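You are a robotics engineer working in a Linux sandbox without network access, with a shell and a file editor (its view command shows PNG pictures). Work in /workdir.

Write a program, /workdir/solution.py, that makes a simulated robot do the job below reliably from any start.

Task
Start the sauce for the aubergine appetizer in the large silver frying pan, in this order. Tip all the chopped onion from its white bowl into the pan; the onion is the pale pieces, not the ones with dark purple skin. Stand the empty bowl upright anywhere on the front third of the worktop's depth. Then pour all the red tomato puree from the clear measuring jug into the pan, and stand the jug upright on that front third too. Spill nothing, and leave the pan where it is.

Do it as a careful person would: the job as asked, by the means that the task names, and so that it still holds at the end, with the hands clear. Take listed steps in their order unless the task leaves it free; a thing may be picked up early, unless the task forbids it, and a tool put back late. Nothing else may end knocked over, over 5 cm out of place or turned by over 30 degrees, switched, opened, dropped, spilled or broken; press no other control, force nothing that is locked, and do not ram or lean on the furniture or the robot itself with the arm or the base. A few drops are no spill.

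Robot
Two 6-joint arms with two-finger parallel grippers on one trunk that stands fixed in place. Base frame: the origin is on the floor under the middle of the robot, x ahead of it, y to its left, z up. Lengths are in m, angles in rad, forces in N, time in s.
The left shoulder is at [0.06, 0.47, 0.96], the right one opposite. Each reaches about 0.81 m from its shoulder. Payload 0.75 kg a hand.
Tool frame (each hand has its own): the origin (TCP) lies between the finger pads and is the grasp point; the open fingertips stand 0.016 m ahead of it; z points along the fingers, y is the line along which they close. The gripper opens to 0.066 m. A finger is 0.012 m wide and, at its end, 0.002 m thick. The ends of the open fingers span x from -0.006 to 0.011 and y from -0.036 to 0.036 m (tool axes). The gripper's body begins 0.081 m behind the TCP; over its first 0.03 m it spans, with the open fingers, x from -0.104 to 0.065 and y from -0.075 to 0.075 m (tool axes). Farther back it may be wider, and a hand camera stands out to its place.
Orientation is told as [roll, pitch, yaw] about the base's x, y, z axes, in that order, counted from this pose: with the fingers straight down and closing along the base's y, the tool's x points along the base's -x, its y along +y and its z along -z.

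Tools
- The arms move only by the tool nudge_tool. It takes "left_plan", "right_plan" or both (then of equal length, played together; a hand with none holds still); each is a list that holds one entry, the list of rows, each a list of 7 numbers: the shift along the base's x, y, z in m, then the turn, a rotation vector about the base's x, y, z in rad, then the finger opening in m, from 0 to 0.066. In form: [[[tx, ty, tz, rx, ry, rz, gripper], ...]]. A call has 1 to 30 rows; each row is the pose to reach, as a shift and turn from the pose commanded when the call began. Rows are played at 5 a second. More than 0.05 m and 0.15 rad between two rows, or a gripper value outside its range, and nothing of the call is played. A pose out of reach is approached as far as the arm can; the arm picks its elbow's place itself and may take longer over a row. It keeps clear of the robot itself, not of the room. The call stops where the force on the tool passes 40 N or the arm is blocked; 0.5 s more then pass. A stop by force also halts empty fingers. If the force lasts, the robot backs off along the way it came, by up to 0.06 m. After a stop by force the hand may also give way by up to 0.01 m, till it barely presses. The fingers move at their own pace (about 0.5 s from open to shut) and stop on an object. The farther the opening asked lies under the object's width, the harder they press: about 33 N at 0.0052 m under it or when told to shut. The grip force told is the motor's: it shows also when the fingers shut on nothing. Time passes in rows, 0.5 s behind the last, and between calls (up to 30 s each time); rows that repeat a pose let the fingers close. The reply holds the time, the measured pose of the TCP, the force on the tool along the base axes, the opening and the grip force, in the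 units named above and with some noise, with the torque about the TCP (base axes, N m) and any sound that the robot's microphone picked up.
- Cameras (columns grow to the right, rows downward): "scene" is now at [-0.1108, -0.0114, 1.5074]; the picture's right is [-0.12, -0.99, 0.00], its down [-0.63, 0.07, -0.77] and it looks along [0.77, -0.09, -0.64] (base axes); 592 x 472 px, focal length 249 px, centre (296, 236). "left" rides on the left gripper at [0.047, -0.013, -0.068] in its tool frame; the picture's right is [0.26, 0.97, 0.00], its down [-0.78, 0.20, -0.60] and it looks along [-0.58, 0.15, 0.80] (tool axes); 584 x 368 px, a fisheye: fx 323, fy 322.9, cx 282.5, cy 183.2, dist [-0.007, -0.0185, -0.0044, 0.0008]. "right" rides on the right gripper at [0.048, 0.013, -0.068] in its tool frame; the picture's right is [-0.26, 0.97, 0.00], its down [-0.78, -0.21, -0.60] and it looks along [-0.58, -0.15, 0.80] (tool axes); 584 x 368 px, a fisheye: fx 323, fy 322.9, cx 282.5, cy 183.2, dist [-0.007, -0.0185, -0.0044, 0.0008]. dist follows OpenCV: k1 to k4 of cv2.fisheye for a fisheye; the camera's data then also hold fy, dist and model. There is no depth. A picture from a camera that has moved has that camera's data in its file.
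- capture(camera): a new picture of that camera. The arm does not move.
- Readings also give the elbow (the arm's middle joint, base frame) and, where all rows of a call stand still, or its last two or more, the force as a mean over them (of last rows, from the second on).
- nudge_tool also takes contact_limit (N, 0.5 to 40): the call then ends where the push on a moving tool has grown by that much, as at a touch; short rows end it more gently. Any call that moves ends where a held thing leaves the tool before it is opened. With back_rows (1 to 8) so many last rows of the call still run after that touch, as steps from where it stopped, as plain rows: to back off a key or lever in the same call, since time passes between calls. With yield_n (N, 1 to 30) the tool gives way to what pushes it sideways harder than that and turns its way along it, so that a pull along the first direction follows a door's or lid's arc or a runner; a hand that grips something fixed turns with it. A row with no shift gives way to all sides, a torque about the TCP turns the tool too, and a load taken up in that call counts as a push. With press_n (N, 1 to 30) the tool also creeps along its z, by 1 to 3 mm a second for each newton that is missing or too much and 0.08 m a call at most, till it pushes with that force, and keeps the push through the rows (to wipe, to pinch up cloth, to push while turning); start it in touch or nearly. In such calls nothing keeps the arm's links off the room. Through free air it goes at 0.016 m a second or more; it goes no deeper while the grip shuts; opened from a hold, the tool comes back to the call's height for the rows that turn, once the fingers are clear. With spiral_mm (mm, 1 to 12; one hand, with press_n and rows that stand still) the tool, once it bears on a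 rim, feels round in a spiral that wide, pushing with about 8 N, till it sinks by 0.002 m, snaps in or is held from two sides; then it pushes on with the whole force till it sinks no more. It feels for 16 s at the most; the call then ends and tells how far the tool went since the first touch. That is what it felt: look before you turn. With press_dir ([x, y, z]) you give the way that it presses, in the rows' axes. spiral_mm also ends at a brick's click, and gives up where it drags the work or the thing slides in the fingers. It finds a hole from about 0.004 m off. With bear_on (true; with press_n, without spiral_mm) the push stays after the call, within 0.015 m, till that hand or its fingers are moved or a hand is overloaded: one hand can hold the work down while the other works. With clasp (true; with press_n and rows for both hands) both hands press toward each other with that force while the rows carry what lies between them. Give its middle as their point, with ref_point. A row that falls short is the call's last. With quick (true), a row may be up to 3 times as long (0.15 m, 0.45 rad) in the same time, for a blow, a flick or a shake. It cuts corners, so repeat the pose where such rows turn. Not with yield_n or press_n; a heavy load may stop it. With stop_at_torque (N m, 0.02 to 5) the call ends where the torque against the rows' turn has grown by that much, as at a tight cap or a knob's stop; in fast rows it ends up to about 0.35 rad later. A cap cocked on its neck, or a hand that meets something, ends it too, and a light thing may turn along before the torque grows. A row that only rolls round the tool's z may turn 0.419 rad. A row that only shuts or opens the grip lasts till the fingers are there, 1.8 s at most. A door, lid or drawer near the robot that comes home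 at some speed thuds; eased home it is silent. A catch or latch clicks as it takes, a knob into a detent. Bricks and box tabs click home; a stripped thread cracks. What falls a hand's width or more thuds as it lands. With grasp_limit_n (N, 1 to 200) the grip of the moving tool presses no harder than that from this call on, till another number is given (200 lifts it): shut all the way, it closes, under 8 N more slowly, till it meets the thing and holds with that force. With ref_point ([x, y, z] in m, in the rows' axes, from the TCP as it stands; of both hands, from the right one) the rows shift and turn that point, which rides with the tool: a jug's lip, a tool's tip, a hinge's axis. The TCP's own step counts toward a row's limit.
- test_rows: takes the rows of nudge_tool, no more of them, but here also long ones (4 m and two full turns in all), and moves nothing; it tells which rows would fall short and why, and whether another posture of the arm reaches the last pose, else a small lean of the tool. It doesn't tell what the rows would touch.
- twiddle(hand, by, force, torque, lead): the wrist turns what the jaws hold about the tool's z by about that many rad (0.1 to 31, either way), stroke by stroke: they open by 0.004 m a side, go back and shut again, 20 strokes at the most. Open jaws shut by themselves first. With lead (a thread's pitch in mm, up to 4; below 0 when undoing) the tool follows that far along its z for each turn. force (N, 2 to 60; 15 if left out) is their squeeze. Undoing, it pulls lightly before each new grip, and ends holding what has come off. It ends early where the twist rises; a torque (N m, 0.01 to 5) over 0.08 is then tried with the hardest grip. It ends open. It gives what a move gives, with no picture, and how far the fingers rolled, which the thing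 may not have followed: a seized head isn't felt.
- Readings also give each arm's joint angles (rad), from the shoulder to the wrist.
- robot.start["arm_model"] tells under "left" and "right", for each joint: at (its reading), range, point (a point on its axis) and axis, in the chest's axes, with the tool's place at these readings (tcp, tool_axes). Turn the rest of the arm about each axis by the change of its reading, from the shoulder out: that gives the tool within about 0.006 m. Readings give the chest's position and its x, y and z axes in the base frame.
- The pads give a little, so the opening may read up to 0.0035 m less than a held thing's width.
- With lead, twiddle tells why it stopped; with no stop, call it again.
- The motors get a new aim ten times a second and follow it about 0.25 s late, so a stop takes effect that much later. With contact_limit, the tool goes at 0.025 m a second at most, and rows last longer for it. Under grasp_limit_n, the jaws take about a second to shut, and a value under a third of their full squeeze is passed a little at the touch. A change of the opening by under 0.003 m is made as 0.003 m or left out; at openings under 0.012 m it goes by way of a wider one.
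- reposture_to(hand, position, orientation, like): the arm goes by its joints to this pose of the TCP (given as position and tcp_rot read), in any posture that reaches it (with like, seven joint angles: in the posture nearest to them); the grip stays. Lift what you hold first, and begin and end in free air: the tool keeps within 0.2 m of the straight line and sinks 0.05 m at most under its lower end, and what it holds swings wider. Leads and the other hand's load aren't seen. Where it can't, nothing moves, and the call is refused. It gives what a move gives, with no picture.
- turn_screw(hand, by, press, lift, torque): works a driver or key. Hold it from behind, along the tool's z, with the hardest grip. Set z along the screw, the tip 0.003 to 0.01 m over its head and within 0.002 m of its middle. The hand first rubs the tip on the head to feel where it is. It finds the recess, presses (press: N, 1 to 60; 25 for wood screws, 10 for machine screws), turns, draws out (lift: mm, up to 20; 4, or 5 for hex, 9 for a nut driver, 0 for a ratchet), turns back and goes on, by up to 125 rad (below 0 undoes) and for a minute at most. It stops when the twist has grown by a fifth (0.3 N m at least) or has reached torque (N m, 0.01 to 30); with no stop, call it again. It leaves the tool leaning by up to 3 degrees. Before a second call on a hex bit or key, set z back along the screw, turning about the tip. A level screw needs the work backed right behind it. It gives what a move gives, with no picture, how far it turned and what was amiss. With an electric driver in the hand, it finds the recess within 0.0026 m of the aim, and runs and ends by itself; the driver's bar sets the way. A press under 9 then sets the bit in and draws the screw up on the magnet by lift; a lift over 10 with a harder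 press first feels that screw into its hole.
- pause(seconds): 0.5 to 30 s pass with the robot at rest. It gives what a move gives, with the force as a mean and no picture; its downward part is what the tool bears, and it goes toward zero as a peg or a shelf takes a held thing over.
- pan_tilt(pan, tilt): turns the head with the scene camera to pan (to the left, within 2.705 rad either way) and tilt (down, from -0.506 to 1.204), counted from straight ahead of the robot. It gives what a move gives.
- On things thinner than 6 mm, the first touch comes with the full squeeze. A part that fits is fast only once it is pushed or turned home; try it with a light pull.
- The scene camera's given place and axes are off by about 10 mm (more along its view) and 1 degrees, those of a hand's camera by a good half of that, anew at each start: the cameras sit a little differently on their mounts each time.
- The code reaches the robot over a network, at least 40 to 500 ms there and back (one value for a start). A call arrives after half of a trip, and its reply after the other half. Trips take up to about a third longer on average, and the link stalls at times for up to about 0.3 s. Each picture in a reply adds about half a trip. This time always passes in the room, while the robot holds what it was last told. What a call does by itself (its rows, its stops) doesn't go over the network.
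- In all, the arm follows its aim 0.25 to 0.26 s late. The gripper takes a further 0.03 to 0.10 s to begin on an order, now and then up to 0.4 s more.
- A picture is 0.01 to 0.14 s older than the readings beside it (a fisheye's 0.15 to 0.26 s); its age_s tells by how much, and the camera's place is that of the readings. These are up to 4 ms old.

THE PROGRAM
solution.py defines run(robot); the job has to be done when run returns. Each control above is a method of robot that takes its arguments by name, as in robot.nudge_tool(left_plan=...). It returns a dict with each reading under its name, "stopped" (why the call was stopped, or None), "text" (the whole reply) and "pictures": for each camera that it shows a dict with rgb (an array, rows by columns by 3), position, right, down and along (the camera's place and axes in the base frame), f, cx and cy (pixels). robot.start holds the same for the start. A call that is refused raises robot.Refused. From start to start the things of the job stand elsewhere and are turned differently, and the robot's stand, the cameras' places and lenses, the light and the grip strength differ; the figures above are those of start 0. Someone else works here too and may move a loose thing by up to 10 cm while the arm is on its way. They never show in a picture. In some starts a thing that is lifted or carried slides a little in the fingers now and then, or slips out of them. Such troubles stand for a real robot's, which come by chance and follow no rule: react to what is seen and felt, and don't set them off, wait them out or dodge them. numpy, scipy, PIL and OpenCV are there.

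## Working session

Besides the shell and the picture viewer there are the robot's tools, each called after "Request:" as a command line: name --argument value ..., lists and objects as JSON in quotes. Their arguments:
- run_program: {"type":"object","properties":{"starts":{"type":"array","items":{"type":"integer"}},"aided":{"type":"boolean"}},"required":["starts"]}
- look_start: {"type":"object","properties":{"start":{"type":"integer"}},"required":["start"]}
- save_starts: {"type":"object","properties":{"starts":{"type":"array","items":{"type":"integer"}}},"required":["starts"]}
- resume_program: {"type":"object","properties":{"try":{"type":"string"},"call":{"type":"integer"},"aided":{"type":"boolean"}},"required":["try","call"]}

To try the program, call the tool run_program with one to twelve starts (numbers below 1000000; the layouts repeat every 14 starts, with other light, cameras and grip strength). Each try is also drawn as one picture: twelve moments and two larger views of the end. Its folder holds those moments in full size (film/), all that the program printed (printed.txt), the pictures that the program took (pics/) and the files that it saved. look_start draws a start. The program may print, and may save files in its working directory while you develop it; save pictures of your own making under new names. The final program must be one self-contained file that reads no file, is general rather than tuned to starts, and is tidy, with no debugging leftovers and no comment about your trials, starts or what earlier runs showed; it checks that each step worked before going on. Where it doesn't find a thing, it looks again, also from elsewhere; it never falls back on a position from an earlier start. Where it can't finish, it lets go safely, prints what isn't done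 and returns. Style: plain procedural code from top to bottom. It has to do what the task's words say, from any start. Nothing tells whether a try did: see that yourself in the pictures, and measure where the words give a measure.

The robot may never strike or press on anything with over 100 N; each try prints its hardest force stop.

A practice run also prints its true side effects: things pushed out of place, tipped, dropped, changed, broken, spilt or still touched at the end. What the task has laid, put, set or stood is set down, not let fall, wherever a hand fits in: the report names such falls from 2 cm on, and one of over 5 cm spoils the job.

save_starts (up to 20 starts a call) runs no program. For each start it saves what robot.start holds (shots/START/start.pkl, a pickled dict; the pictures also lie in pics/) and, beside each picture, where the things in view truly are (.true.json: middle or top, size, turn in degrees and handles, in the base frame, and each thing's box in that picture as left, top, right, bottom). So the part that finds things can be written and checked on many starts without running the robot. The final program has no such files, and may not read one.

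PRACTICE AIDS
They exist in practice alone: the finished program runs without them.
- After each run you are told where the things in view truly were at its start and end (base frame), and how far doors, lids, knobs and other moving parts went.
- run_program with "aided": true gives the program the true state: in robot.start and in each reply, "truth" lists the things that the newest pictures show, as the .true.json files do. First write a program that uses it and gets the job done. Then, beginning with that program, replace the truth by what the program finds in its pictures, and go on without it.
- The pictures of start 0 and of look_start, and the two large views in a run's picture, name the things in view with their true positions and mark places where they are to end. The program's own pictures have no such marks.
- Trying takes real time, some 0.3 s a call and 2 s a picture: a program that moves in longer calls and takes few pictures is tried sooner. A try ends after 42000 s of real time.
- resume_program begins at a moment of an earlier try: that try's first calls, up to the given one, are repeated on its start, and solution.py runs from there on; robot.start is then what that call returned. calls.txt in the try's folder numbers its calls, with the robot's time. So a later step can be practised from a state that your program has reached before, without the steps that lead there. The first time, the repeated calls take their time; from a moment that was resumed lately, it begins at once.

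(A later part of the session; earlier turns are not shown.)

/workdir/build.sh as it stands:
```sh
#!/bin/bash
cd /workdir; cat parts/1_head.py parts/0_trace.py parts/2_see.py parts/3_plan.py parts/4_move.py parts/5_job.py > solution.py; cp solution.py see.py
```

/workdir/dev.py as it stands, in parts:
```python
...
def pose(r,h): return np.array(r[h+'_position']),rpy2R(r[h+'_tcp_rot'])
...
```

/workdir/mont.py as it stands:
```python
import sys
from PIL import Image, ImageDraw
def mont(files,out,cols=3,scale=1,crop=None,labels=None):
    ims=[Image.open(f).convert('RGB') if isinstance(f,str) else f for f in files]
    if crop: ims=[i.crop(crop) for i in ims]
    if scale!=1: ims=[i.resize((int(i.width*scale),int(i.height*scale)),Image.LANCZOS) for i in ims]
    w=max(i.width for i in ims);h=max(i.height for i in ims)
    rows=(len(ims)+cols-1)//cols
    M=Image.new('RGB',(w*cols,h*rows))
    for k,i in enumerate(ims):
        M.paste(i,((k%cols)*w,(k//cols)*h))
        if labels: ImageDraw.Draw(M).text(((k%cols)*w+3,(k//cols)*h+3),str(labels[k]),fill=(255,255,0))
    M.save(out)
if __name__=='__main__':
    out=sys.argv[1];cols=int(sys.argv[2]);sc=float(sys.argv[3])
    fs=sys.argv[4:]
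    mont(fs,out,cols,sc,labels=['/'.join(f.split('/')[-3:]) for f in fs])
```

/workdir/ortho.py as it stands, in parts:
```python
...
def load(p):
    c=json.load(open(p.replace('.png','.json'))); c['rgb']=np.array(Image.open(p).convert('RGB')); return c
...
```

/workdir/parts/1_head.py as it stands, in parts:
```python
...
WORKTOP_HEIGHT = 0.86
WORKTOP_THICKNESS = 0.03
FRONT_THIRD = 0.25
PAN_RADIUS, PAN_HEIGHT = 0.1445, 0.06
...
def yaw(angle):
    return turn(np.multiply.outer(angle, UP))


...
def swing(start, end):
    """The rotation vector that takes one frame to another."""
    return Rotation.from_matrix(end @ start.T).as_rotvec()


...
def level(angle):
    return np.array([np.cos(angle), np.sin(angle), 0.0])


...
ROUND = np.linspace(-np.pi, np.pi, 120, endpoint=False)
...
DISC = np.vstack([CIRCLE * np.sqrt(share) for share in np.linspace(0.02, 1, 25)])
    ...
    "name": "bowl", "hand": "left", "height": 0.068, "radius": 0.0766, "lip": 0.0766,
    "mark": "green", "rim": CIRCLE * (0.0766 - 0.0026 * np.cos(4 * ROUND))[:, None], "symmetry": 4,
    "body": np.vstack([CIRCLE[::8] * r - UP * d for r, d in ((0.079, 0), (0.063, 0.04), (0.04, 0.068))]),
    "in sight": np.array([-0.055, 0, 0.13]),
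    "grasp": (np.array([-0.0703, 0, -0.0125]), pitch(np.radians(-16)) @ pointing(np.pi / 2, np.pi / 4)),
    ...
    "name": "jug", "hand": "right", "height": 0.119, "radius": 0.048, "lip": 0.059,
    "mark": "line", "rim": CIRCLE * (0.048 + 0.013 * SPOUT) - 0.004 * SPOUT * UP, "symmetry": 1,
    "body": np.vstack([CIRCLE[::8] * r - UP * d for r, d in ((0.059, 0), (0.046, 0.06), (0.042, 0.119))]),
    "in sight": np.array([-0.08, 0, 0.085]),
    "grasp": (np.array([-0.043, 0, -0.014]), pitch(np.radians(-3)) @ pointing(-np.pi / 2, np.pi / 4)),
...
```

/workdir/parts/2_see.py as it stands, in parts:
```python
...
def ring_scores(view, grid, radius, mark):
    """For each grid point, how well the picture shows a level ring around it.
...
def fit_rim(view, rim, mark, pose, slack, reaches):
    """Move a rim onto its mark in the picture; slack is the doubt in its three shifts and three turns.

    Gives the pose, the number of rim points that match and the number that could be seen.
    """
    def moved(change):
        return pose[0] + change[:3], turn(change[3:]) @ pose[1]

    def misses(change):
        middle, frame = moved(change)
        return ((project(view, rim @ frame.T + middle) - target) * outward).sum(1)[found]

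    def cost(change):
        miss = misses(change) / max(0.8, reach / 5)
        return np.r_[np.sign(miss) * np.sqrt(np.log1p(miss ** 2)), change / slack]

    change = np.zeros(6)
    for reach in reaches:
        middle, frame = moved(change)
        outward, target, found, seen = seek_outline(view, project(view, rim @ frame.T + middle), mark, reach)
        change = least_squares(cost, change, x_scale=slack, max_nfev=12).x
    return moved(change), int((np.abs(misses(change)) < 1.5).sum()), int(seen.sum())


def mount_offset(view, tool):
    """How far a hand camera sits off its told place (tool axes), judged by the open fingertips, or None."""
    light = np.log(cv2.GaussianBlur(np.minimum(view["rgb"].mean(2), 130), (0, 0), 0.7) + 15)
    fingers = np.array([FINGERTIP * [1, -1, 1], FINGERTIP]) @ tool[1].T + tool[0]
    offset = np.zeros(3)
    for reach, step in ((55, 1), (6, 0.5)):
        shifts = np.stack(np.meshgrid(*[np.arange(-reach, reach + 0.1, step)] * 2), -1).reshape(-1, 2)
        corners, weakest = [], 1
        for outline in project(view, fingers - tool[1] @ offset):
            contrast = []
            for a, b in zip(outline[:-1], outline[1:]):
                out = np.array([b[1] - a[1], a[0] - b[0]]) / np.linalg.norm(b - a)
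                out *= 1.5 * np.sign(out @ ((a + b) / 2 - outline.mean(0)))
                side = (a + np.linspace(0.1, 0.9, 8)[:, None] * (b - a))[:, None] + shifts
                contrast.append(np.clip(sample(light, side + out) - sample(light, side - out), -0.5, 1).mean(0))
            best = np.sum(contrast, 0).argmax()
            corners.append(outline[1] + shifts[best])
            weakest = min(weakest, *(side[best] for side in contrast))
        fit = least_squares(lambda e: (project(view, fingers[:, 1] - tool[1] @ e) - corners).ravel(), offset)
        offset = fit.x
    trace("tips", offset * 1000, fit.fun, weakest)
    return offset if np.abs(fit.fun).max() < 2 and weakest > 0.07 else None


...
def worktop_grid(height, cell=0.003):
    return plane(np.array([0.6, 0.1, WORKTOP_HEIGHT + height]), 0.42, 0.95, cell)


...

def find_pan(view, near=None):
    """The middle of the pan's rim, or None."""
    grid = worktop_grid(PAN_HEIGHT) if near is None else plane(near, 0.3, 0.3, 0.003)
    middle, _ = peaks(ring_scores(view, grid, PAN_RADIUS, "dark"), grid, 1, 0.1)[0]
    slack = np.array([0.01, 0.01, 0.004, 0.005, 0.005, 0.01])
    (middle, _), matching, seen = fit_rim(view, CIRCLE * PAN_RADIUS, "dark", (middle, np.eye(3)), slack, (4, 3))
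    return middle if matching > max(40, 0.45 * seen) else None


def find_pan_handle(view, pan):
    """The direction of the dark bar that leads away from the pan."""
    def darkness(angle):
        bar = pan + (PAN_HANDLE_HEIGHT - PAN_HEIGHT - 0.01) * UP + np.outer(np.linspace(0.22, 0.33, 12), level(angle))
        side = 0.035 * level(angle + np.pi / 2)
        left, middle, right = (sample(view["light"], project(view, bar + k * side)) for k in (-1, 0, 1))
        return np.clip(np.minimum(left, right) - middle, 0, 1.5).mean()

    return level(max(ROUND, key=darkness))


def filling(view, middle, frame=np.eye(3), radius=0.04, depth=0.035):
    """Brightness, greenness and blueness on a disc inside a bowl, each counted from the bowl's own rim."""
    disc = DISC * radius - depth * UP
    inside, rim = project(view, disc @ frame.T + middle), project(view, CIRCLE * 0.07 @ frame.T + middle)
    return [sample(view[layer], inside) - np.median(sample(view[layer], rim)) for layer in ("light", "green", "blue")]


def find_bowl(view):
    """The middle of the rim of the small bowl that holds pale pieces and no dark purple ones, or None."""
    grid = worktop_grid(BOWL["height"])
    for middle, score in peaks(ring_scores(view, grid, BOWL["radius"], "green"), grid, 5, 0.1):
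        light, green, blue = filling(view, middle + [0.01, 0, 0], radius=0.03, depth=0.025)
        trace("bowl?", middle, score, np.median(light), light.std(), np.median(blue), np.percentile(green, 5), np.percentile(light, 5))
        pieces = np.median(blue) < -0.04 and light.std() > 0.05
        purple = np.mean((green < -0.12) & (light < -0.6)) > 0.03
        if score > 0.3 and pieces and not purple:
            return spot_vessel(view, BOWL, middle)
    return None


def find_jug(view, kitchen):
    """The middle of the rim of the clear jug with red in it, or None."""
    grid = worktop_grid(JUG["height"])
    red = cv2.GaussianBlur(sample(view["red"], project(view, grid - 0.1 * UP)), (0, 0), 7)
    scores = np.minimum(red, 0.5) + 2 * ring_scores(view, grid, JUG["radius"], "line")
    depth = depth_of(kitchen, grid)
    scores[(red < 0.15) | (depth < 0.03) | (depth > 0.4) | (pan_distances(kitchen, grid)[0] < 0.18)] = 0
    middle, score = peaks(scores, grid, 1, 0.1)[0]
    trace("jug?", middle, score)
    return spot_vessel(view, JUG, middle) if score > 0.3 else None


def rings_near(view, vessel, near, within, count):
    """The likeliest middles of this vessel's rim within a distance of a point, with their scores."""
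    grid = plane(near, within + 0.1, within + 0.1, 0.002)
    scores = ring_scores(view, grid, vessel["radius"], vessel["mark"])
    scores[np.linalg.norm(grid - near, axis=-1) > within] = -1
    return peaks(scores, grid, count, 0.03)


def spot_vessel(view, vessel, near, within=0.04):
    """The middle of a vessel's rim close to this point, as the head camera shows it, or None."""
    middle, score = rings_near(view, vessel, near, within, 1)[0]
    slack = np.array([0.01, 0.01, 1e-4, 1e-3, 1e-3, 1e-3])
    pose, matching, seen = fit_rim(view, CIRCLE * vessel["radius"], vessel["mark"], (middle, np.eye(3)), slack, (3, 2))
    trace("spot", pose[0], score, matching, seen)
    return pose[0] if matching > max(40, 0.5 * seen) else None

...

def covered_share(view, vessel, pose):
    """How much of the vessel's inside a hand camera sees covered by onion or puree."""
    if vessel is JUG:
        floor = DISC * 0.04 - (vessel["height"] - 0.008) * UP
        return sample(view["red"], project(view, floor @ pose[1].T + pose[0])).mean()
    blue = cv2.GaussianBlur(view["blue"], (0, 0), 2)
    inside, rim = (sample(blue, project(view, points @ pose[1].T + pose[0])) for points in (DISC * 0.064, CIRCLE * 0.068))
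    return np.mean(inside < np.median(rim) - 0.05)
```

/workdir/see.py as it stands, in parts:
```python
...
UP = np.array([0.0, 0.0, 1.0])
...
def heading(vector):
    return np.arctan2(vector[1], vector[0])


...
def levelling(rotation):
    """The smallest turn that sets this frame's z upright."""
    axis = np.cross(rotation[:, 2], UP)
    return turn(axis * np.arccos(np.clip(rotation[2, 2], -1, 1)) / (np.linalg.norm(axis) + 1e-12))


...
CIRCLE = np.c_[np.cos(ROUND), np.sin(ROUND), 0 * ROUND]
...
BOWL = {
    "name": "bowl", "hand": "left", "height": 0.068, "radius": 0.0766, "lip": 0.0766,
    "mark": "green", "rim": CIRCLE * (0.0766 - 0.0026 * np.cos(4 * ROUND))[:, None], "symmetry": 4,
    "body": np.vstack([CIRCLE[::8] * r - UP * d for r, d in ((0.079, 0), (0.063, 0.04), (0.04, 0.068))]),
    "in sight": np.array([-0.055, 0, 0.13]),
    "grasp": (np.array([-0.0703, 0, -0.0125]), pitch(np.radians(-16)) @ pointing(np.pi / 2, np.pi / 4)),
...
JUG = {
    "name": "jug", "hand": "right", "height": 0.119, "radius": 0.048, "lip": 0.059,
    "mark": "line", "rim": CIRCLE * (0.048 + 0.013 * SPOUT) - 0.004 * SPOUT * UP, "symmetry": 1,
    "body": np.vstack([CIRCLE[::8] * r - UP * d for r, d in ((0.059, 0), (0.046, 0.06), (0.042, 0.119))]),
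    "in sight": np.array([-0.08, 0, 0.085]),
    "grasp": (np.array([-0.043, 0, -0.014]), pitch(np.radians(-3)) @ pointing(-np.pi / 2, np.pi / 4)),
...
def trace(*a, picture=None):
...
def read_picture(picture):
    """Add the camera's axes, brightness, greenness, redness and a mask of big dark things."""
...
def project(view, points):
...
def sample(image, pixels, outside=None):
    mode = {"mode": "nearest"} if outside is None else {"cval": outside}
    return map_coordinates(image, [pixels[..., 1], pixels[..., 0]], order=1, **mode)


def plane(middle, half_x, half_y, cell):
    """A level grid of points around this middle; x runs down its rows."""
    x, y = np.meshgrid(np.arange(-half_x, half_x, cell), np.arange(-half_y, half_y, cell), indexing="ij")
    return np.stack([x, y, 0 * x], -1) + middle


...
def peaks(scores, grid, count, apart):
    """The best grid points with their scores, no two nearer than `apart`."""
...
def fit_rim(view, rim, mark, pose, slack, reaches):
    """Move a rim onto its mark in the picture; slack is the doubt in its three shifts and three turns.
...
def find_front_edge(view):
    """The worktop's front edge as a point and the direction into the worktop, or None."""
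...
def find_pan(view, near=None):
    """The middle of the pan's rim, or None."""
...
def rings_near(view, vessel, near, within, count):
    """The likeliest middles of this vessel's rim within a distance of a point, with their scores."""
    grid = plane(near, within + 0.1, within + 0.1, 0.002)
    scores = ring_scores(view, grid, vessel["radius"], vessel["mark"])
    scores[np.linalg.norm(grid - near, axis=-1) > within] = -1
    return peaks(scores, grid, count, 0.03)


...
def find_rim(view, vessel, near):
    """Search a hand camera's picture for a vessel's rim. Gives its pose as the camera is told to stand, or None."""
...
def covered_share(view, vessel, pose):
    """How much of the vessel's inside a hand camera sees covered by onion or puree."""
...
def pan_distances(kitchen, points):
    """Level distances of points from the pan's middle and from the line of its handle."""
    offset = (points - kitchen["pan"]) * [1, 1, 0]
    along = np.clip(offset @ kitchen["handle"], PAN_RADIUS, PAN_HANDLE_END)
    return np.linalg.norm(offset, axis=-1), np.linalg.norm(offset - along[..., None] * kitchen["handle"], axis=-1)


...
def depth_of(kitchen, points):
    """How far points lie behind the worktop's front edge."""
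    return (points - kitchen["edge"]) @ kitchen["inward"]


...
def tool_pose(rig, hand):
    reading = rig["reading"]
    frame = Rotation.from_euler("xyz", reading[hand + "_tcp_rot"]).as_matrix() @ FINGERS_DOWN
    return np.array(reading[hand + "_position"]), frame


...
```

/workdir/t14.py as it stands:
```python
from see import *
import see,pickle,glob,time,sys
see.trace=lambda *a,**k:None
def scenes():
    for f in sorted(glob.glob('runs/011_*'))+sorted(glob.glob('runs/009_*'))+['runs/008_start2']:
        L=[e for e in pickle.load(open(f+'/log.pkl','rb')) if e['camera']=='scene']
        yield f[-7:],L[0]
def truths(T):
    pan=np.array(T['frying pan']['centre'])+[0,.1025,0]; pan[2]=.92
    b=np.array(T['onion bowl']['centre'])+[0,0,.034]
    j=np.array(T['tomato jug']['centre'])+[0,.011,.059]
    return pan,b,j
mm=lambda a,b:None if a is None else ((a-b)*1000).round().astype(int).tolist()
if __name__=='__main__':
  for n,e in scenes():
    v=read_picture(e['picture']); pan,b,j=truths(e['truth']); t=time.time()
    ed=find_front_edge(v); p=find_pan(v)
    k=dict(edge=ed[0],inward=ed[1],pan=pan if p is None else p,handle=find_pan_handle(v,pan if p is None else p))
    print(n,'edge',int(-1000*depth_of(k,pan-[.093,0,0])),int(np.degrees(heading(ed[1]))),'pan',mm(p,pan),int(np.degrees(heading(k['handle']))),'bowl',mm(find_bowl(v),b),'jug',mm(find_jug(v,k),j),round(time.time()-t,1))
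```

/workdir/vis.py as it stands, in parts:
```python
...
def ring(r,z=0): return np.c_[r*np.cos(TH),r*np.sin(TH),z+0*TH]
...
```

View /workdir/v/m.png

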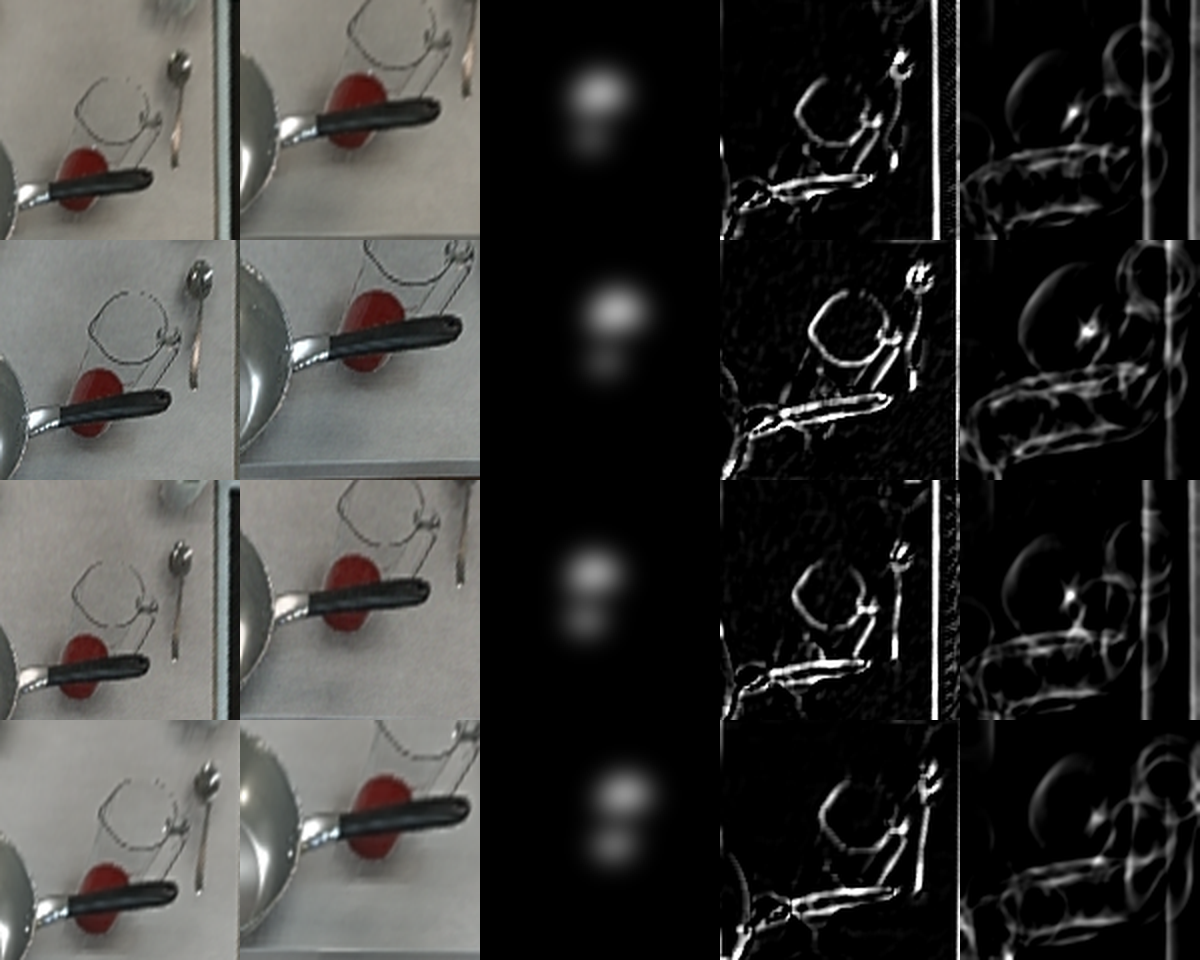

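```bash
cd /workdir && cat > t17.py <<'E'
from t14 import *
R=[]
for n,e in scenes():
    v=read_picture(e['picture']); pan,b,j=truths(e['truth'])
    p=find_pan(v); p=v['position']+(p-v['position'])*(0.92-v['position'][2])/(p[2]-v['position'][2])
    ed=find_front_edge(v); k=dict(edge=ed[0],inward=ed[1],pan=p)
    rp,sc=rings_near(v,BOWL,b,.07,1)[0]
    slack = np.array([0.01, 0.01, 1e-4, 1e-3, 1e-3, 1e-3])
    fp=fit_rim(v, CIRCLE * BOWL["radius"], 'green', (rp, np.eye(3)), slack, (3, 2))[0][0]
    grid=plane(j,.18,.18,.003); red=cv2.GaussianBlur(sample(v["red"], project(v, grid - 0.1 * UP)), (0, 0), 15)
    jp,js=peaks(red,grid,1,.1)[0]
    ee=-depth_of(k,(pan-[.093,0,0])*[1,0,1]+[0,b[1],0]); ej=-depth_of(k,(pan-[.093,0,0])*[1,0,1]+[0,j[1],0])
    row=np.r_[(p-pan)[:2],(p-pan-(rp-b))[:2],(p-pan-(fp-b))[:2],(jp-j)[:2],(jp-j-(rp-b))[:2],ee-(rp-b)[0],ej-(rp-b)[0],ee-(p-pan)[0],ej-(p-pan)[0]]*1000
    R.append(row); print(n,row.round().astype(int),round(float(sc),2),round(float(js),2))
R=np.array(R); print('pan(2) pan-ring(2) pan-fit(2) jug(2) jug-ring(2) edge-ring(2) edge-pan(2)');print(R.mean(0).round(),R.std(0).round(),sep='\n')
E
python3 t17.py
```

```text
start28 [  4   3   6  -1   3  -4  21  -3  23  -7 -10 -10 -16 -16] 0.45 0.19
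start29 [  8  20   8  -4   5  -5  30  12  30 -12 -12 -12 -20 -20] 0.44 0.2
start30 [  9   8   7  -4   5  -4  30   0  28 -12 -14 -14 -21 -21] 0.51 0.22
start31 [ -7   7  -5   5 -10   4  27   6  29   4  -5  -5   0   0] 0.47 0.19
start32 [ 27  -4   7  -6   0 -10  51 -18  31 -20 -12 -12 -19 -19] 0.48 0.24
start33 [ 22 -24   8  -6  -1  -8  42 -36  28 -18 -11 -11 -19 -19] 0.38 0.19
start34 [ 19  20   3 -10   7 -10  42  12  26 -18 -18 -18 -21 -21] 0.4 0.21
start35 [ 23   5   5  -3   1  -6  39  -3  21 -11 -15 -15 -20 -20] 0.43 0.21
start36 [ 11  11   1  -5  -2  -6  27   3  17 -13 -14 -23 -15 -24] 0.44 0.22
start37 [ 28  -2  12 -12   7 -13  66 -24  50 -34 -15  -6 -28 -18] 0.48 0.23
start38 [-12 -31  -2   5  -3   5  24 -33  34   3  -7  -7  -5  -5] 0.5 0.22
start39 [ 12  13   0  -3  -8  -6  27   9  15  -7 -16 -25 -16 -26] 0.4 0.21
start14 [-13   5 -11   3 -11   3  18   6  20   4 -10 -10   1   1] 0.49 0.2
start15 [-21 -12   1  14  -7  10   9  -9  31  17   0   0  -1  -1] 0.43 0.18
start17 [-27   6  -1   6  -7   3   3   6  29   6  -1  -1   0   0] 0.44 0.2
start21 [ 32 -16  -2 -14 -11 -15  51 -36  17 -34 -26 -26 -24 -24] 0.38 0.2
_start2 [-33  20 -13  -2 -15  -4  -9  18  11  -4 -17 -17  -4  -4] 0.51 0.2
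pan(2) pan-ring(2) pan-fit(2) jug(2) jug-ring(2) edge-ring(2) edge-pan(2)
[  5.   2.   1.  -2.  -3.  -4.  29.  -5.  26.  -9. -12. -13. -13. -14.]
[20. 15.  7.  7.  7.  7. 18. 17.  9. 13.  6.  8.  9.  9.]
```

```bash
cd /workdir && cat > t18.py <<'E'
from t14 import *
from mont import mont
from PIL import Image
def hv(e):
    v=read_picture(e['picture']); tool=tool_pose(e,e['camera']); v['position']+=tool[1]@e['mount'].get(e['camera'],np.zeros(3)); return v,tool
def draw(v,rim,pose,col=(255,0,255),im=None):
    im=v['rgb'].copy() if im is None else im
    for p in project(v,rim@pose[1].T+pose[0]):
        if np.abs(p).max()<2000: cv2.circle(im,(int(round(p[0])),int(round(p[1]))),1,col,-1)
    return im
def lev(pose,tool):
    u=levelling(pose[1]); return tool[0]+u@(pose[0]-tool[0]),u@pose[1]
tilt=lambda p:np.degrees(Rotation.from_matrix(levelling(p[1]).T).as_rotvec()[:2]).round(1).tolist()
if __name__=='__main__':
  V=BOWL if sys.argv[1]=='b' else JUG
  ims=[]
  for f in sorted(glob.glob('runs/011_*')):
    L=pickle.load(open(f+'/log.pkl','rb'))[-9:]; e1,e2=(L[0],L[2]) if V is BOWL else (L[4],L[6])
    T=truths(e1['truth'])[1 if V is BOWL else 2]
    v,tool=hv(e1); t=time.time(); p=find_rim(v,V,T+[.02,-.02,0]); t=time.time()-t
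    if p is None: print(f,'none'); ims.append(Image.fromarray(v['rgb'])); continue
    q=lev(p,tool)
    v2,tool2=hv(e2)
    slack=np.array([0.012,0.012,0.012,0.06,0.06,0.1])
    p2,m,s=max([fit_rim(v2,V['rim'],V['mark'],(q[0]+d,q[1]),slack,(40,25,15,8,5,3)) for d in np.r_[[[0,0,0]],np.eye(3)*.008,-np.eye(3)*.008]],key=lambda r:r[1])
    q2=lev(p2,tool2)
    print(f[-2:],mm(q[0],T),tilt(p),int(np.degrees(heading(q[1][:,0]))),round(covered_share(v,V,p),2),round(t,1),'| ready',mm(q2[0],q[0]),tilt(p2),int(np.degrees(heading(q2[1][:,0]))),m,s)
    ims.append(Image.fromarray(draw(v2,V['rim'],p2,im=draw(v2,V['rim'],q,(0,255,0)))))
  mont(ims,'v/m%s.png'%sys.argv[1],3,.85)
E
python3 t18.py j; python3 t18.py b
```

```text
28 [1, 6, 0] [0.9, 0.1] 85 0.52 0.7 | ready [-3, -8, -4] [-1.1, -0.7] 84 79 112
29 [-4, 1, 0] [-0.3, -2.9] 80 0.63 0.6 | ready [2, 1, 2] [0.5, -2.5] 80 73 102
30 [-3, -8, 0] [-0.3, 1.1] 78 0.68 1.1 | ready [8, -5, 1] [0.6, -0.8] 77 81 103
31 [6, 9, 0] [-1.7, -0.4] 87 0.59 1.0 | ready [-6, -7, 1] [-4.2, 2.4] 90 73 92
32 [0, -1, 0] [-2.6, -1.4] 80 0.75 1.1 | ready [5, 0, 4] [-1.6, -2.7] 80 77 102
33 [2, 9, 0] [0.3, -0.4] 84 0.62 0.7 | ready [-5, -4, -1] [-1.2, 0.2] 85 74 108
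34 [-3, 4, 1] [-4.0, -4.7] 80 0.6 0.7 | ready [14, -5, -18] [-2.3, -4.3] 52 45 107
35 [1, 5, 3] [-4.3, -0.2] -31 0.7 0.6 | ready [-4, 5, 8] [-3.3, 1.2] -31 57 107
36 [3, 9, 1] [-3.2, -4.0] 85 0.7 0.6 | ready [-3, 3, 7] [-3.7, -2.5] 86 79 101
37 [-2, 8, 0] [-0.4, -4.3] 81 0.54 0.8 | ready [-1, 6, 5] [0.8, -2.6] 84 79 95
38 [2, 8, 1] [-1.4, -1.9] 84 0.64 0.6 | ready [-2, 0, 3] [-2.5, -0.6] 85 87 103
39 [-15, 1, 3] [0.1, 0.5] 81 0.76 1.0 | ready [1, -6, -8] [-0.3, 0.9] 81 74 97
28 [-1, 0, 0] [1.1, 0.8] -12 0.52 0.3 | ready [-3, -4, 1] [0.8, 0.0] -15 61 66
29 [2, 2, 0] [1.3, 0.3] 28 0.52 0.3 | ready [-7, -7, 1] [-0.5, 0.9] 29 63 71
30 [0, 0, -1] [3.6, -1.4] 60 0.5 0.3 | ready [-12, -8, -4] [3.1, -0.9] 57 67 69
31 [-5, -6, 1] [-0.1, -1.6] 0 0.53 0.3 | ready [-5, 12, 4] [3.0, -4.3] 6 65 68
32 [0, 1, 1] [-1.5, 0.7] 48 0.52 0.3 | ready [-1, 2, 2] [-0.6, -0.1] 47 65 77
33 [1, -1, 2] [-0.4, -2.4] 20 0.5 0.3 | ready [-3, 8, 3] [0.9, -1.4] 25 65 68
34 [1, 0, -2] [3.9, -0.1] 6 0.51 0.3 | ready [-12, -9, -6] [2.8, 0.5] 6 55 57
35 [-1, 2, 1] [-3.6, 2.9] 1 0.52 0.3 | ready [6, 8, 4] [-3.7, 1.5] 0 59 74
36 [4, 2, 1] [0.3, -1.2] 23 0.53 0.3 | ready [-15, 21, 15] [3.7, 0.8] 23 35 78
runs/011_start37 none
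38 [-1, -1, 0] [-1.4, 0.4] -14 0.53 0.3 | ready [1, 4, 3] [-1.2, -0.5] -18 66 73
39 [0, 0, -2] [2.7, 0.1] 4 0.53 0.3 | ready [-9, -7, -1] [1.6, -0.0] 3 64 73
```

View /workdir/v/mj.png

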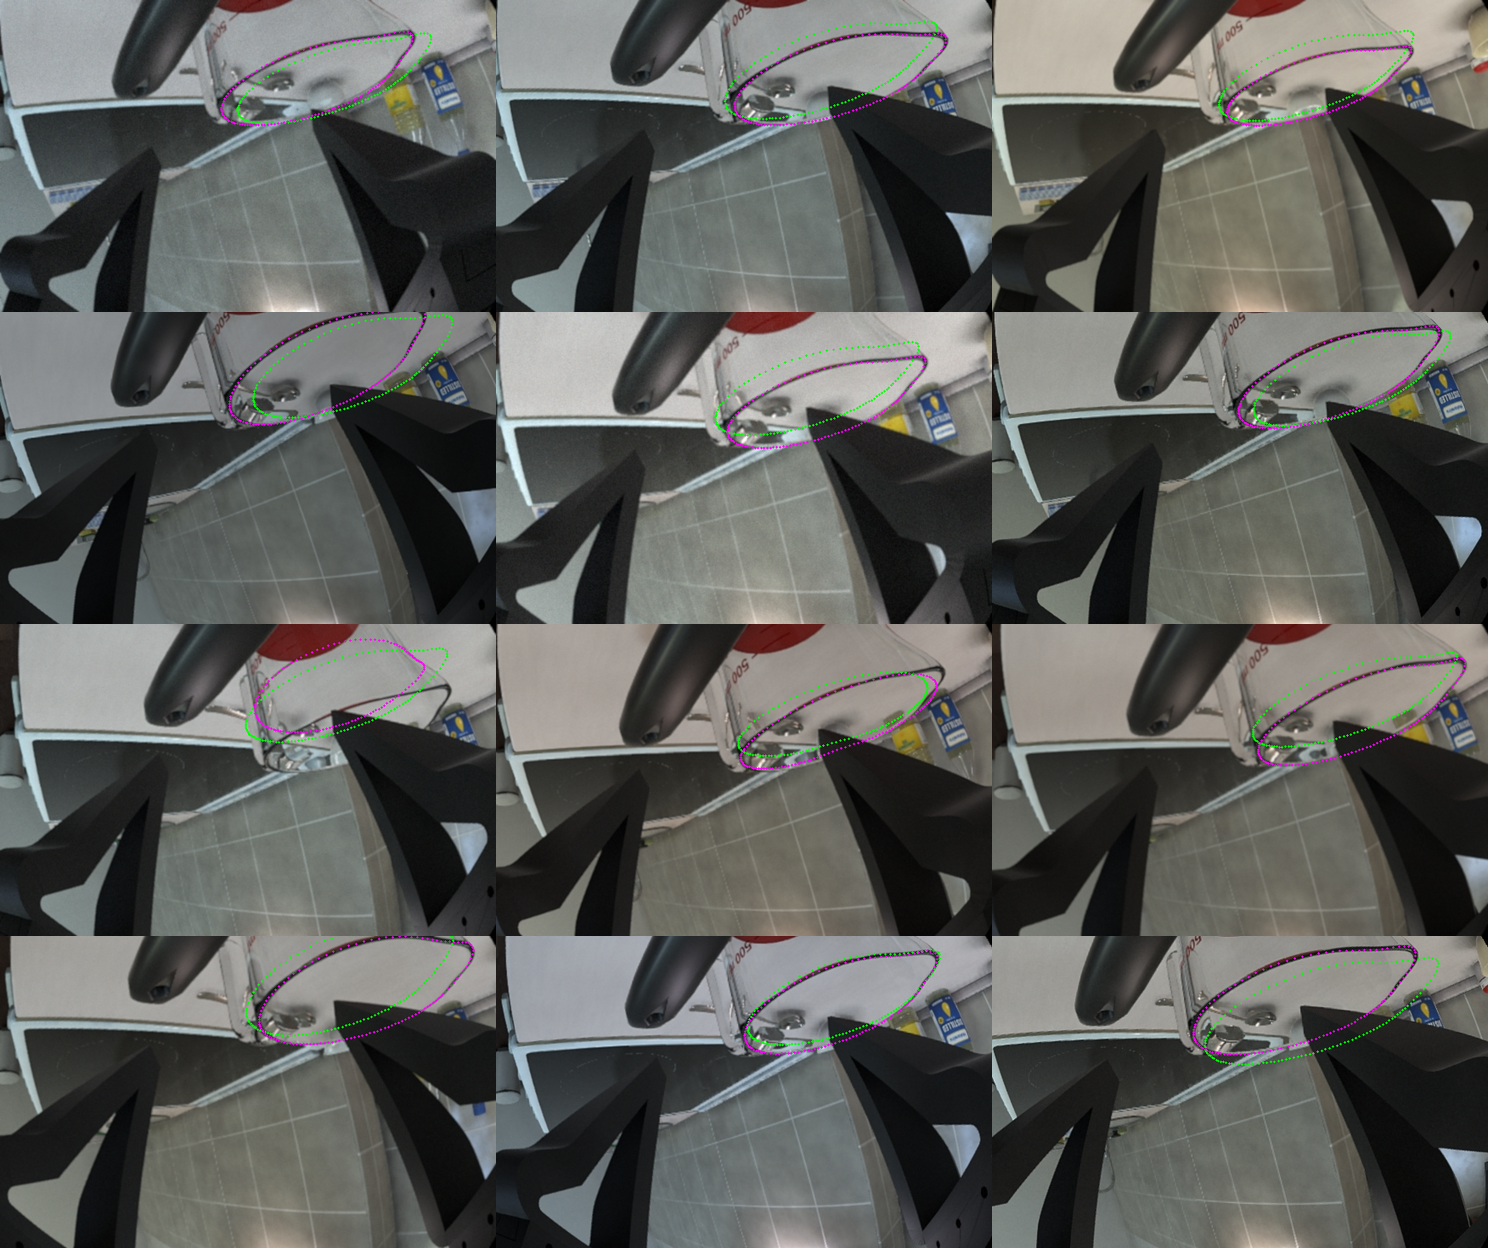

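```bash
cd /workdir && cat > t19.py <<'E'
from t18 import *
def tr(*a,picture=None):
    print(*[np.round(x,3) if isinstance(x,np.ndarray) else x for x in a])
    if picture: ims.append(Image.fromarray(draw(*picture)))
see.trace=tr; ims=[]
for s,V in((37,BOWL),(35,JUG)):
    L=pickle.load(open('runs/011_start%d/log.pkl'%s,'rb'))[-9:]; e1=L[0] if V is BOWL else L[4]
    T=truths(e1['truth'])[1 if V is BOWL else 2]; v,tool=hv(e1); print(T); find_rim(v,V,T+[.02,-.02,0]); print(rings_near(v,V,T,.07,2))
m=Image.open('v/mb.png'); ims.append(m.crop((0,0,992,624)).resize((584,368))); ims.append(m.crop((496,624,1488,1248)).resize((584,368)))
mont(ims,'v/m.png',2,1.2)
E
python3 t19.py
```

```text
[0.462 0.236 0.929]
rim [0.483 0.225 0.932] [-2.436  6.673 71.392] 73 107
[(array([0.472, 0.226, 0.929]), np.float32(0.44292808)), (array([0.5  , 0.214, 0.929]), np.float32(0.106251545))]
[ 0.615 -0.321  0.979]
rim [ 0.616 -0.321  0.987] [ -4.296  -0.164 -31.687] 99 117
[(array([ 0.621, -0.323,  0.979]), np.float32(0.27362835)), (array([ 0.659, -0.375,  0.979]), np.float32(0.1690246))]
```

View /workdir/v/m.png

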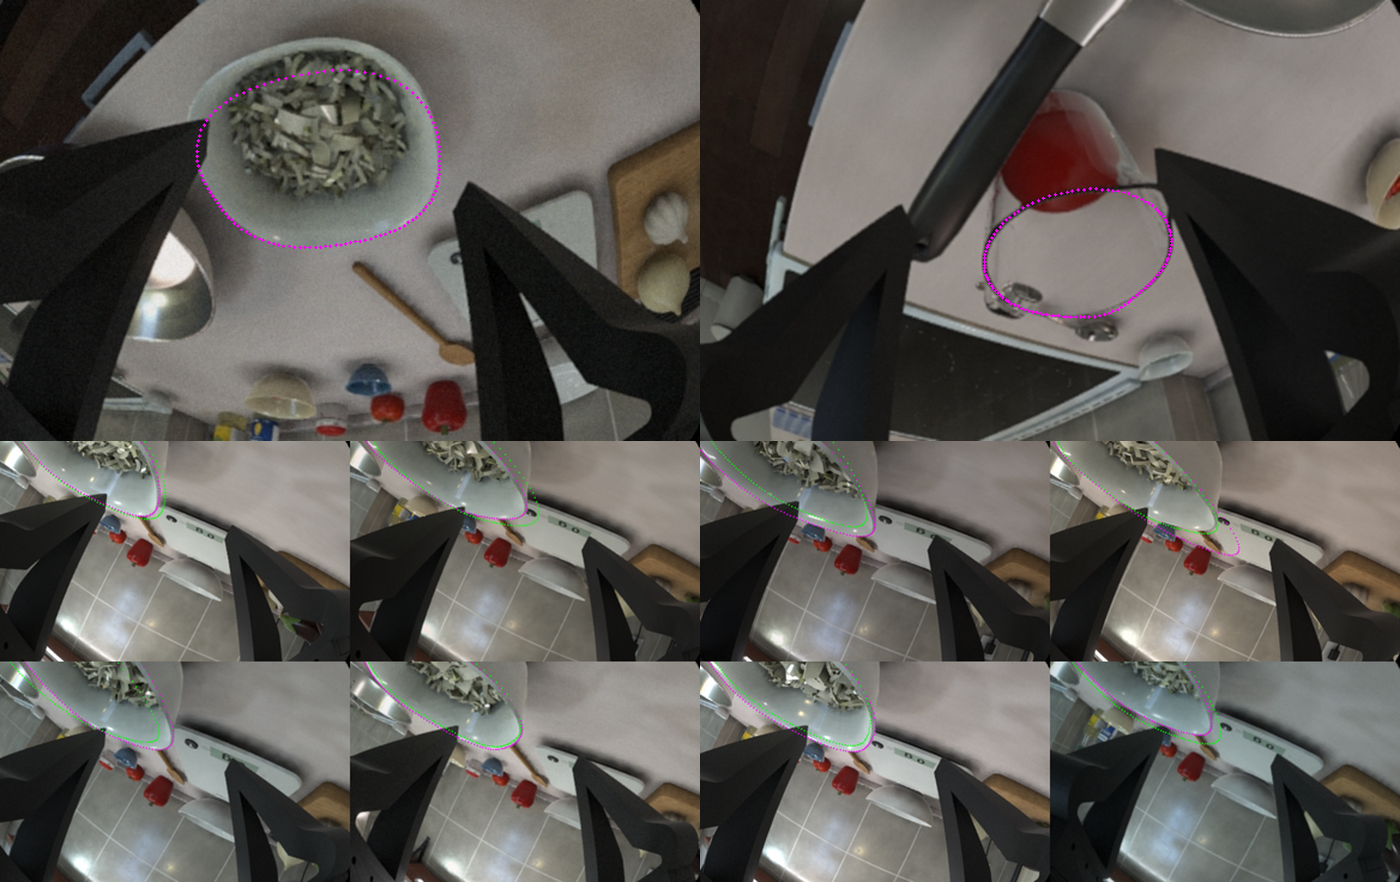

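```bash
cd /workdir && grep -h "tips" runs/011_*/trace.txt | cut -c1-110; grep -E "tips|mount" runs/011_start39/trace.txt | cut -c1-110
```

```text
   . tips [-2.398, 0.642, -4.858] [-0.131, 0.705, 0.22, -0.748] 0.385
   . tips [12.282, 5.572, -10.572] [-0.499, -1.934, 0.367, 1.769] 0.328
   . tips [1.661, -4.38, -1.89] [0.034, -0.169, -0.052, 0.185] 0.479
   . tips [-1.139, -1.138, 0.327] [-0.038, -0.133, 0.023, 0.124] 0.418
   . tips [3.225, -0.321, 4.561] [-0.071, 0.358, 0.101, -0.389] 0.349
   . tips [3.61, -1.301, -7.173] [-0.374, -1.375, 0.252, 1.305] 0.395
   . tips [2.155, 0.754, 0.127] [-0.124, 0.641, 0.186, -0.69] 0.385
   . tips [-4.721, 0.161, -2.668] [-0.001, -0.004, 0.001, 0.004] 0.495
   . tips [3.864, 0.51, -5.36] [-0.184, 0.941, 0.275, -1.006] 0.455
   . tips [3.157, 6.734, -4.095] [-0.409, -1.459, 0.269, 1.318] 0.186
   . tips [-6.946, 5.644, 5.472] [-0.276, 1.628, 0.501, -1.7] 0.485
   . tips [2.297, -2.331, -3.643] [-0.28, -1.027, 0.188, 0.969] 0.536
   . tips [-15.364, -1.385, 20.781] [-0.577, 3.378, 1.279, -3.792] -0.009
   . tips [-15.338, -1.553, 20.658] [-0.575, 3.365, 1.283, -3.789] -0.004
   . tips [-11.875, 1.942, 10.559] [-0.208, 1.228, 0.42, -1.314] 0.431
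   . tips [1.36, -3.05, -4.519] [-0.518, -1.869, 0.339, 1.761] 0.282
   . tips [-2.394, 1.403, 5.635] [-0.192, 1.023, 0.31, -1.095] 0.404
   . tips [3.241, 3.24, 2.857] [0.074, 0.281, -0.051, -0.255] 0.257
   . tips [2.953, 3.362, 0.875] [-0.236, 1.228, 0.345, -1.302] 0.541
   . tips [2.112, -3.722, 3.299] [-0.434, -1.643, 0.298, 1.532] 0.115
   . tips [-1.434, 1.454, 0.53] [-0.125, 0.666, 0.201, -0.714] 0.49
   . tips [-6.721, -2.443, -3.629] [-0.018, -0.058, 0.01, 0.055] 0.611
   . tips [-1.429, -2.048, 5.03] [0.106, -0.536, -0.169, 0.587] 0.37
   . tips [0.715, -3.059, -8.794] [-0.201, -0.719, 0.127, 0.683] 0.246
   . tips [7.281, -2.027, -12.596] [-0.129, 0.65, 0.189, -0.694] 0.414
   . tips [-9.841, 9.167, 6.231] [-0.713, -2.143, 0.377, 1.907] 0.206
   . tips [-9.699, 9.056, 6.002] [-0.872, -2.635, 0.46, 2.342] 0.093
   . tips [-10.027, 9.104, 5.722] [-0.815, -2.472, 0.431, 2.201] 0.092
   . tips [-12.574, 11.044, 18.438] [0.404, 1.232, -0.206, -1.037] -0.023
   . tips [-9.739, 8.938, 5.669] [-0.776, -2.344, 0.409, 2.084] -0.012
   . tips [-11.17, 11.425, 18.653] [-0.229, -0.706, 0.119, 0.592] 0.011
   . tips [7.281, -2.027, -12.596] [-0.129, 0.65, 0.189, -0.694] 0.414
   . mount left [0.007, -0.002, -0.013]
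   . tips [-9.841, 9.167, 6.231] [-0.713, -2.143, 0.377, 1.907] 0.206
   . mount right None
   . tips [-9.699, 9.056, 6.002] [-0.872, -2.635, 0.46, 2.342] 0.093
   . mount right None
   . tips [-10.027, 9.104, 5.722] [-0.815, -2.472, 0.431, 2.201] 0.092
   . mount right None
   . tips [-12.574, 11.044, 18.438] [0.404, 1.232, -0.206, -1.037] -0.023
   . mount right None
   . tips [-9.739, 8.938, 5.669] [-0.776, -2.344, 0.409, 2.084] -0.012
   . mount right None
   . tips [-11.17, 11.425, 18.653] [-0.229, -0.706, 0.119, 0.592] 0.011
   . mount right None
```

```bash
cd /workdir && python3 - <<'E'
import re
p='parts/2_see.py'; s=open(p).read()
s=s.replace("for reach, step in ((55, 1), (6, 0.5)):","for reach, step in ((80, 1), (6, 0.5)):").replace("np.abs(fit.fun).max() < 2 and","np.abs(fit.fun).max() < 3.5 and")
s=s.replace('''    Gives the pose, the number of rim points that match and the number that could be seen.
''','''    Gives the pose, which rim points match and which could be seen.
''').replace('''- target) * outward).sum(1)[found]
''','''- target) * outward).sum(1)
''').replace("miss = misses(change) / max(0.8, reach / 5)","miss = misses(change)[found] / max(0.8, reach / 5)").replace(
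"return moved(change), int((np.abs(misses(change)) < 1.5).sum()), int(seen.sum())","return moved(change), found & (np.abs(misses(change)) < 1.5), seen")
i=s.index("def find_pan(view"); j=s.index("def find_pan_handle")
s=s[:i]+'''def find_pan(view):
    """The middle of the pan's rim, or None."""
    grid = worktop_grid(PAN_HEIGHT)
    near, _ = peaks(ring_scores(view, grid, PAN_RADIUS, "dark"), grid, 1, 0.1)[0]
    slack = np.array([0.01, 0.01, 0.004, 0.005, 0.005, 0.01])
    (middle, _), matching, seen = fit_rim(view, CIRCLE * PAN_RADIUS, "dark", (near, np.eye(3)), slack, (4, 3))
    trace("pan?", middle, matching.sum(), seen.sum())
    if matching.sum() < max(40, 0.45 * seen.sum()):
        return None
    ray = middle - view["position"]
    return middle + ray * (near[2] - middle[2]) / ray[2]


'''+s[j:]
i=s.index("def filling("); j=s.index("def covered_share")
s=s[:i]+'''def find_bowl(view):
    """The middle of the rim of the small bowl that holds pale pieces and no dark purple ones, or None."""
    grid = worktop_grid(BOWL["height"])
    for middle, score in peaks(ring_scores(view, grid, BOWL["radius"], "green"), grid, 5, 0.1):
        inside, rim = project(view, middle + DISC * 0.03 + [0.01, 0, -0.025]), project(view, middle + CIRCLE * 0.07)
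        light, green, blue = (sample(view[layer], inside) - np.median(sample(view[layer], rim))
                              for layer in ("light", "green", "blue"))
        trace("bowl?", middle, score, np.median(light), light.std(), np.median(blue), np.percentile(green, 5), np.percentile(light, 5))
        pieces = np.median(blue) < -0.04 and light.std() > 0.05
        purple = np.mean((green < -0.12) & (light < -0.6)) > 0.03
        if score > 0.3 and pieces and not purple:
            return middle
    return None


def find_jug(view, kitchen):
    """The middle of the rim above a jug-sized patch of red beside the pan, or None."""
    grid = worktop_grid(JUG["height"])
    red = cv2.GaussianBlur(sample(view["red"], project(view, grid - 0.08 * UP)), (0, 0), 15)
    depth = depth_of(kitchen, grid)
    red[(depth < 0) | (depth > 0.35) | (pan_distances(kitchen, grid)[0] < PAN_RADIUS + 0.04)] = 0
    middle, score = peaks(red, grid, 1, 0.1)[0]
    trace("jug?", middle, score)
    return middle if score > 0.06 else None


def rings_near(view, vessel, near, within, count):
    """The likeliest middles of this vessel's rim within a distance of a point, with their scores."""
    grid = plane(near, within + 0.1, within + 0.1, 0.002)
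    scores = ring_scores(view, grid, vessel["radius"], vessel["mark"])
    scores[np.linalg.norm(grid - near, axis=-1) > within] = -1
    return peaks(scores, grid, count, 0.03)


def best_fit(view, rim, mark, poses, slack, *schedules):
    """Fit a rim from each of these poses with each schedule of reaches; gives the best fit that stays level."""
    fits = [fit_rim(view, rim, mark, pose, slack, reaches) for pose in poses for reaches in schedules]
    return max(fits, key=lambda fit: fit[1].sum() * (fit[0][1][2, 2] > 0.98))


def find_rim(view, vessel, near):
    """Search a hand camera's picture for the whole rim of a vessel. Gives its pose, or None."""
    slack = np.array([0.015, 0.015, 0.012, 0.07, 0.07, 0.2])
    rings = [ring for rise in (-0.012, 0, 0.012) for ring in rings_near(view, vessel, near + rise * UP, 0.11, 2)]
    poses = [(middle, np.eye(3)) for middle, _ in sorted(rings, key=lambda ring: -ring[1])[:4]]
    middle, frame = best_fit(view, CIRCLE * vessel["radius"], vessel["mark"], poses, slack, (12, 8, 5), (30, 15, 8, 5))[0]
    poses = [(middle, levelling(frame).T @ yaw(angle)) for angle in np.arange(0, 2 * np.pi / vessel["symmetry"], np.pi / 8)]
    pose, matching, seen = best_fit(view, vessel["rim"], vessel["mark"], poses, slack, (10, 5, 3, 3))
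    trace("rim", pose[0], np.degrees(Rotation.from_matrix(pose[1]).as_euler("zyx"))[::-1], matching.sum(), seen.sum(), matching[vessel["telltale"]].mean(), picture=(view, vessel["rim"], pose))
    good = matching.sum() > max(55, 0.75 * seen.sum()) and matching[vessel["telltale"]].mean() > 0.5
    return pose if good and pose[1][2, 2] > 0.98 else None


def confirm_rim(view, vessel, pose):
    """The rim's pose, refined in a close picture that may show only a part of it; None if it isn't there."""
    slack = np.array([0.006, 0.006, 0.005, 0.025, 0.025, 0.04])
    poses = [(pose[0] + shift, pose[1]) for shift in np.vstack([np.eye(3), -np.eye(3)]) * 0.006]
    fit, matching, seen = best_fit(view, vessel["rim"], vessel["mark"], [pose] + poses, slack, (8, 5, 3), (25, 15, 8, 5, 3))
    trace("confirm", (fit[0] - pose[0]) * 1000, np.degrees(swing(pose[1], fit[1])), matching.sum(), seen.sum(), picture=(view, vessel["rim"], fit))
    return fit if matching.sum() > max(35, 0.6 * seen.sum()) and np.linalg.norm(fit[0] - pose[0]) < 0.02 else None


'''+s[j:]
open(p,'w').write(s)
p='parts/1_head.py'; s=open(p).read()
s=s.replace("WORKTOP_THICKNESS = 0.03","WORKTOP_THICKNESS = 0.045")
s=s.replace('''"symmetry": 4,
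''','''"symmetry": 4,
    "telltale": np.abs(ROUND) < 4,
''').replace('''"symmetry": 1,
''','''"symmetry": 1,
    "telltale": np.abs(ROUND) < 0.4,
''')
open(p,'w').write(s)
E
./build.sh; cat > t20.py <<'E'
from t18 import *
def tr(*a,picture=None):
    if a[0] in('confirm','rim'): print(' ',a[0],*[np.round(x,1 if a[0]=='confirm' else 2) for x in a[(1 if a[0]=='confirm' else 3):]],end='')
    if picture and a[0]=='confirm': ims.append(Image.fromarray(draw(*picture)))
see.trace=tr
for V in (BOWL,JUG):
  ims=[]
  for f in sorted(glob.glob('runs/011_*')):
    L=pickle.load(open(f+'/log.pkl','rb'))[-9:]; e1,es,e2=L[0:3] if V is BOWL else L[4:7]
    T=truths(e1['truth'])[1 if V is BOWL else 2]; print(f[-2:],end='')
    v,tool=hv(e1); t=time.time(); p=find_rim(v,V,T+[.02,-.02,0]); t=time.time()-t
    if p is None: print(' none'); continue
    q=lev(p,tool); u=levelling(p[1]); print(mm(q[0],T),int(np.degrees(heading(q[1][:,0]))),round(t,1),end='')
    v2,tool2=hv(e2); v2['position']=tool2[0]+u@(v2['position']-tool2[0]); v2['axes']=u@v2['axes']
    r=confirm_rim(v2,V,q); print('' if r else ' FAIL',end='')
    if V is BOWL:
        vs=read_picture(es['picture']); (c,sc),=rings_near(vs,V,T,.06,1); pp=find_pan(vs); print(' head',mm(c,T)[:2],round(float(sc),2),mm(pp,truths(e1['truth'])[0]),end='')
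    print()
  mont(ims,'v/m%s.png'%V['name'][0],4,.62)
E
python3 t20.py
```

```text
28  rim 110 110 0.92[-1, 0, 0] 77 0.9  confirm [-2.1 -4.4  0.8] [-0.2 -0.8 -2.5] 63 66 head [0, 6] 0.46 [5, 3, 0]
29  rim 108 108 0.9[2, 2, 0] 28 0.8  confirm [-5.9 -8.3  3.2] [-1.8  0.6  0.5] 63 72 head [2, 24] 0.43 [8, 20, 0]
30  rim 116 116 0.97[0, 0, -1] -29 1.1  confirm [-11.6  -9.4  -3.1] [-0.8  0.5 -2.8] 67 69 head [2, 12] 0.51 [9, 8, 0]
31  rim 101 106 0.84[-5, -6, 0] 0 0.5  confirm [ 0.1 11.4 -2.4] [ 2.4 -2.3  2.8] 67 70 head [0, 2] 0.46 [-7, 7, 0]
32  rim 105 105 0.88[0, 1, 1] 48 0.5  confirm [-0.1  2.4  0.3] [ 0.9 -0.8 -0.9] 64 77 head [22, 2] 0.48 [28, -4, 0]
33  rim 107 108 0.89[1, -1, 2] 20 0.5  confirm [-1.   7.7  0.2] [1.  1.  3.9] 66 69 head [10, -20] 0.39 [22, -24, 0]
34  rim 101 105 0.84[1, 0, -2] 6 0.5  confirm [-12.3  -9.2  -3.6] [-1.1  0.5  0.4] 56 58 head [16, 30] 0.41 [19, 20, 0]
35  rim 102 109 0.85[-1, 2, 1] 91 0.5  confirm [6.4 8.1 4.2] [ 0.  -1.5  0. ] 60 75 head [16, 8] 0.43 [24, 5, 0]
36  rim 110 110 0.92[4, 2, 1] 23 0.5  confirm [-4.5 -0.1  0.8] [-0.8  1.9  1.3] 68 78 head [10, 16] 0.42 [11, 11, 0]
37  rim 75 108 0.62 none
38  rim 107 107 0.89[-1, -1, 0] -14 0.5  confirm [2.9 3.8 2.1] [-0.  -0.8 -2.6] 65 74 head [-10, -36] 0.47 [-12, -32, 0]
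39  rim 102 109 0.85[0, 0, -2] 94 0.5  confirm [-7.6 -8.7  0.5] [-1.1 -0.2 -0.6] 65 73 head [14, 18] 0.45 [12, 13, 0]
28  rim 67 78 0.0 none
29  rim 103 110 0.2 none
30  rim 100 120 0.27 none
31  rim 102 104 0.13 none
32  rim 97 105 0.13 none
33  rim 88 99 0.0 none
34  rim 105 108 0.13 none
35  rim 101 117 0.6[1, 5, 3] -32 1.0  confirm [0.1 1.6 6.3] [-0.7 -0.5  1.5] 73 105
36  rim 97 105 0.13 none
37  rim 106 109 0.2 none
38  rim 104 105 0.13 none
39  rim 100 106 0.13 none
```

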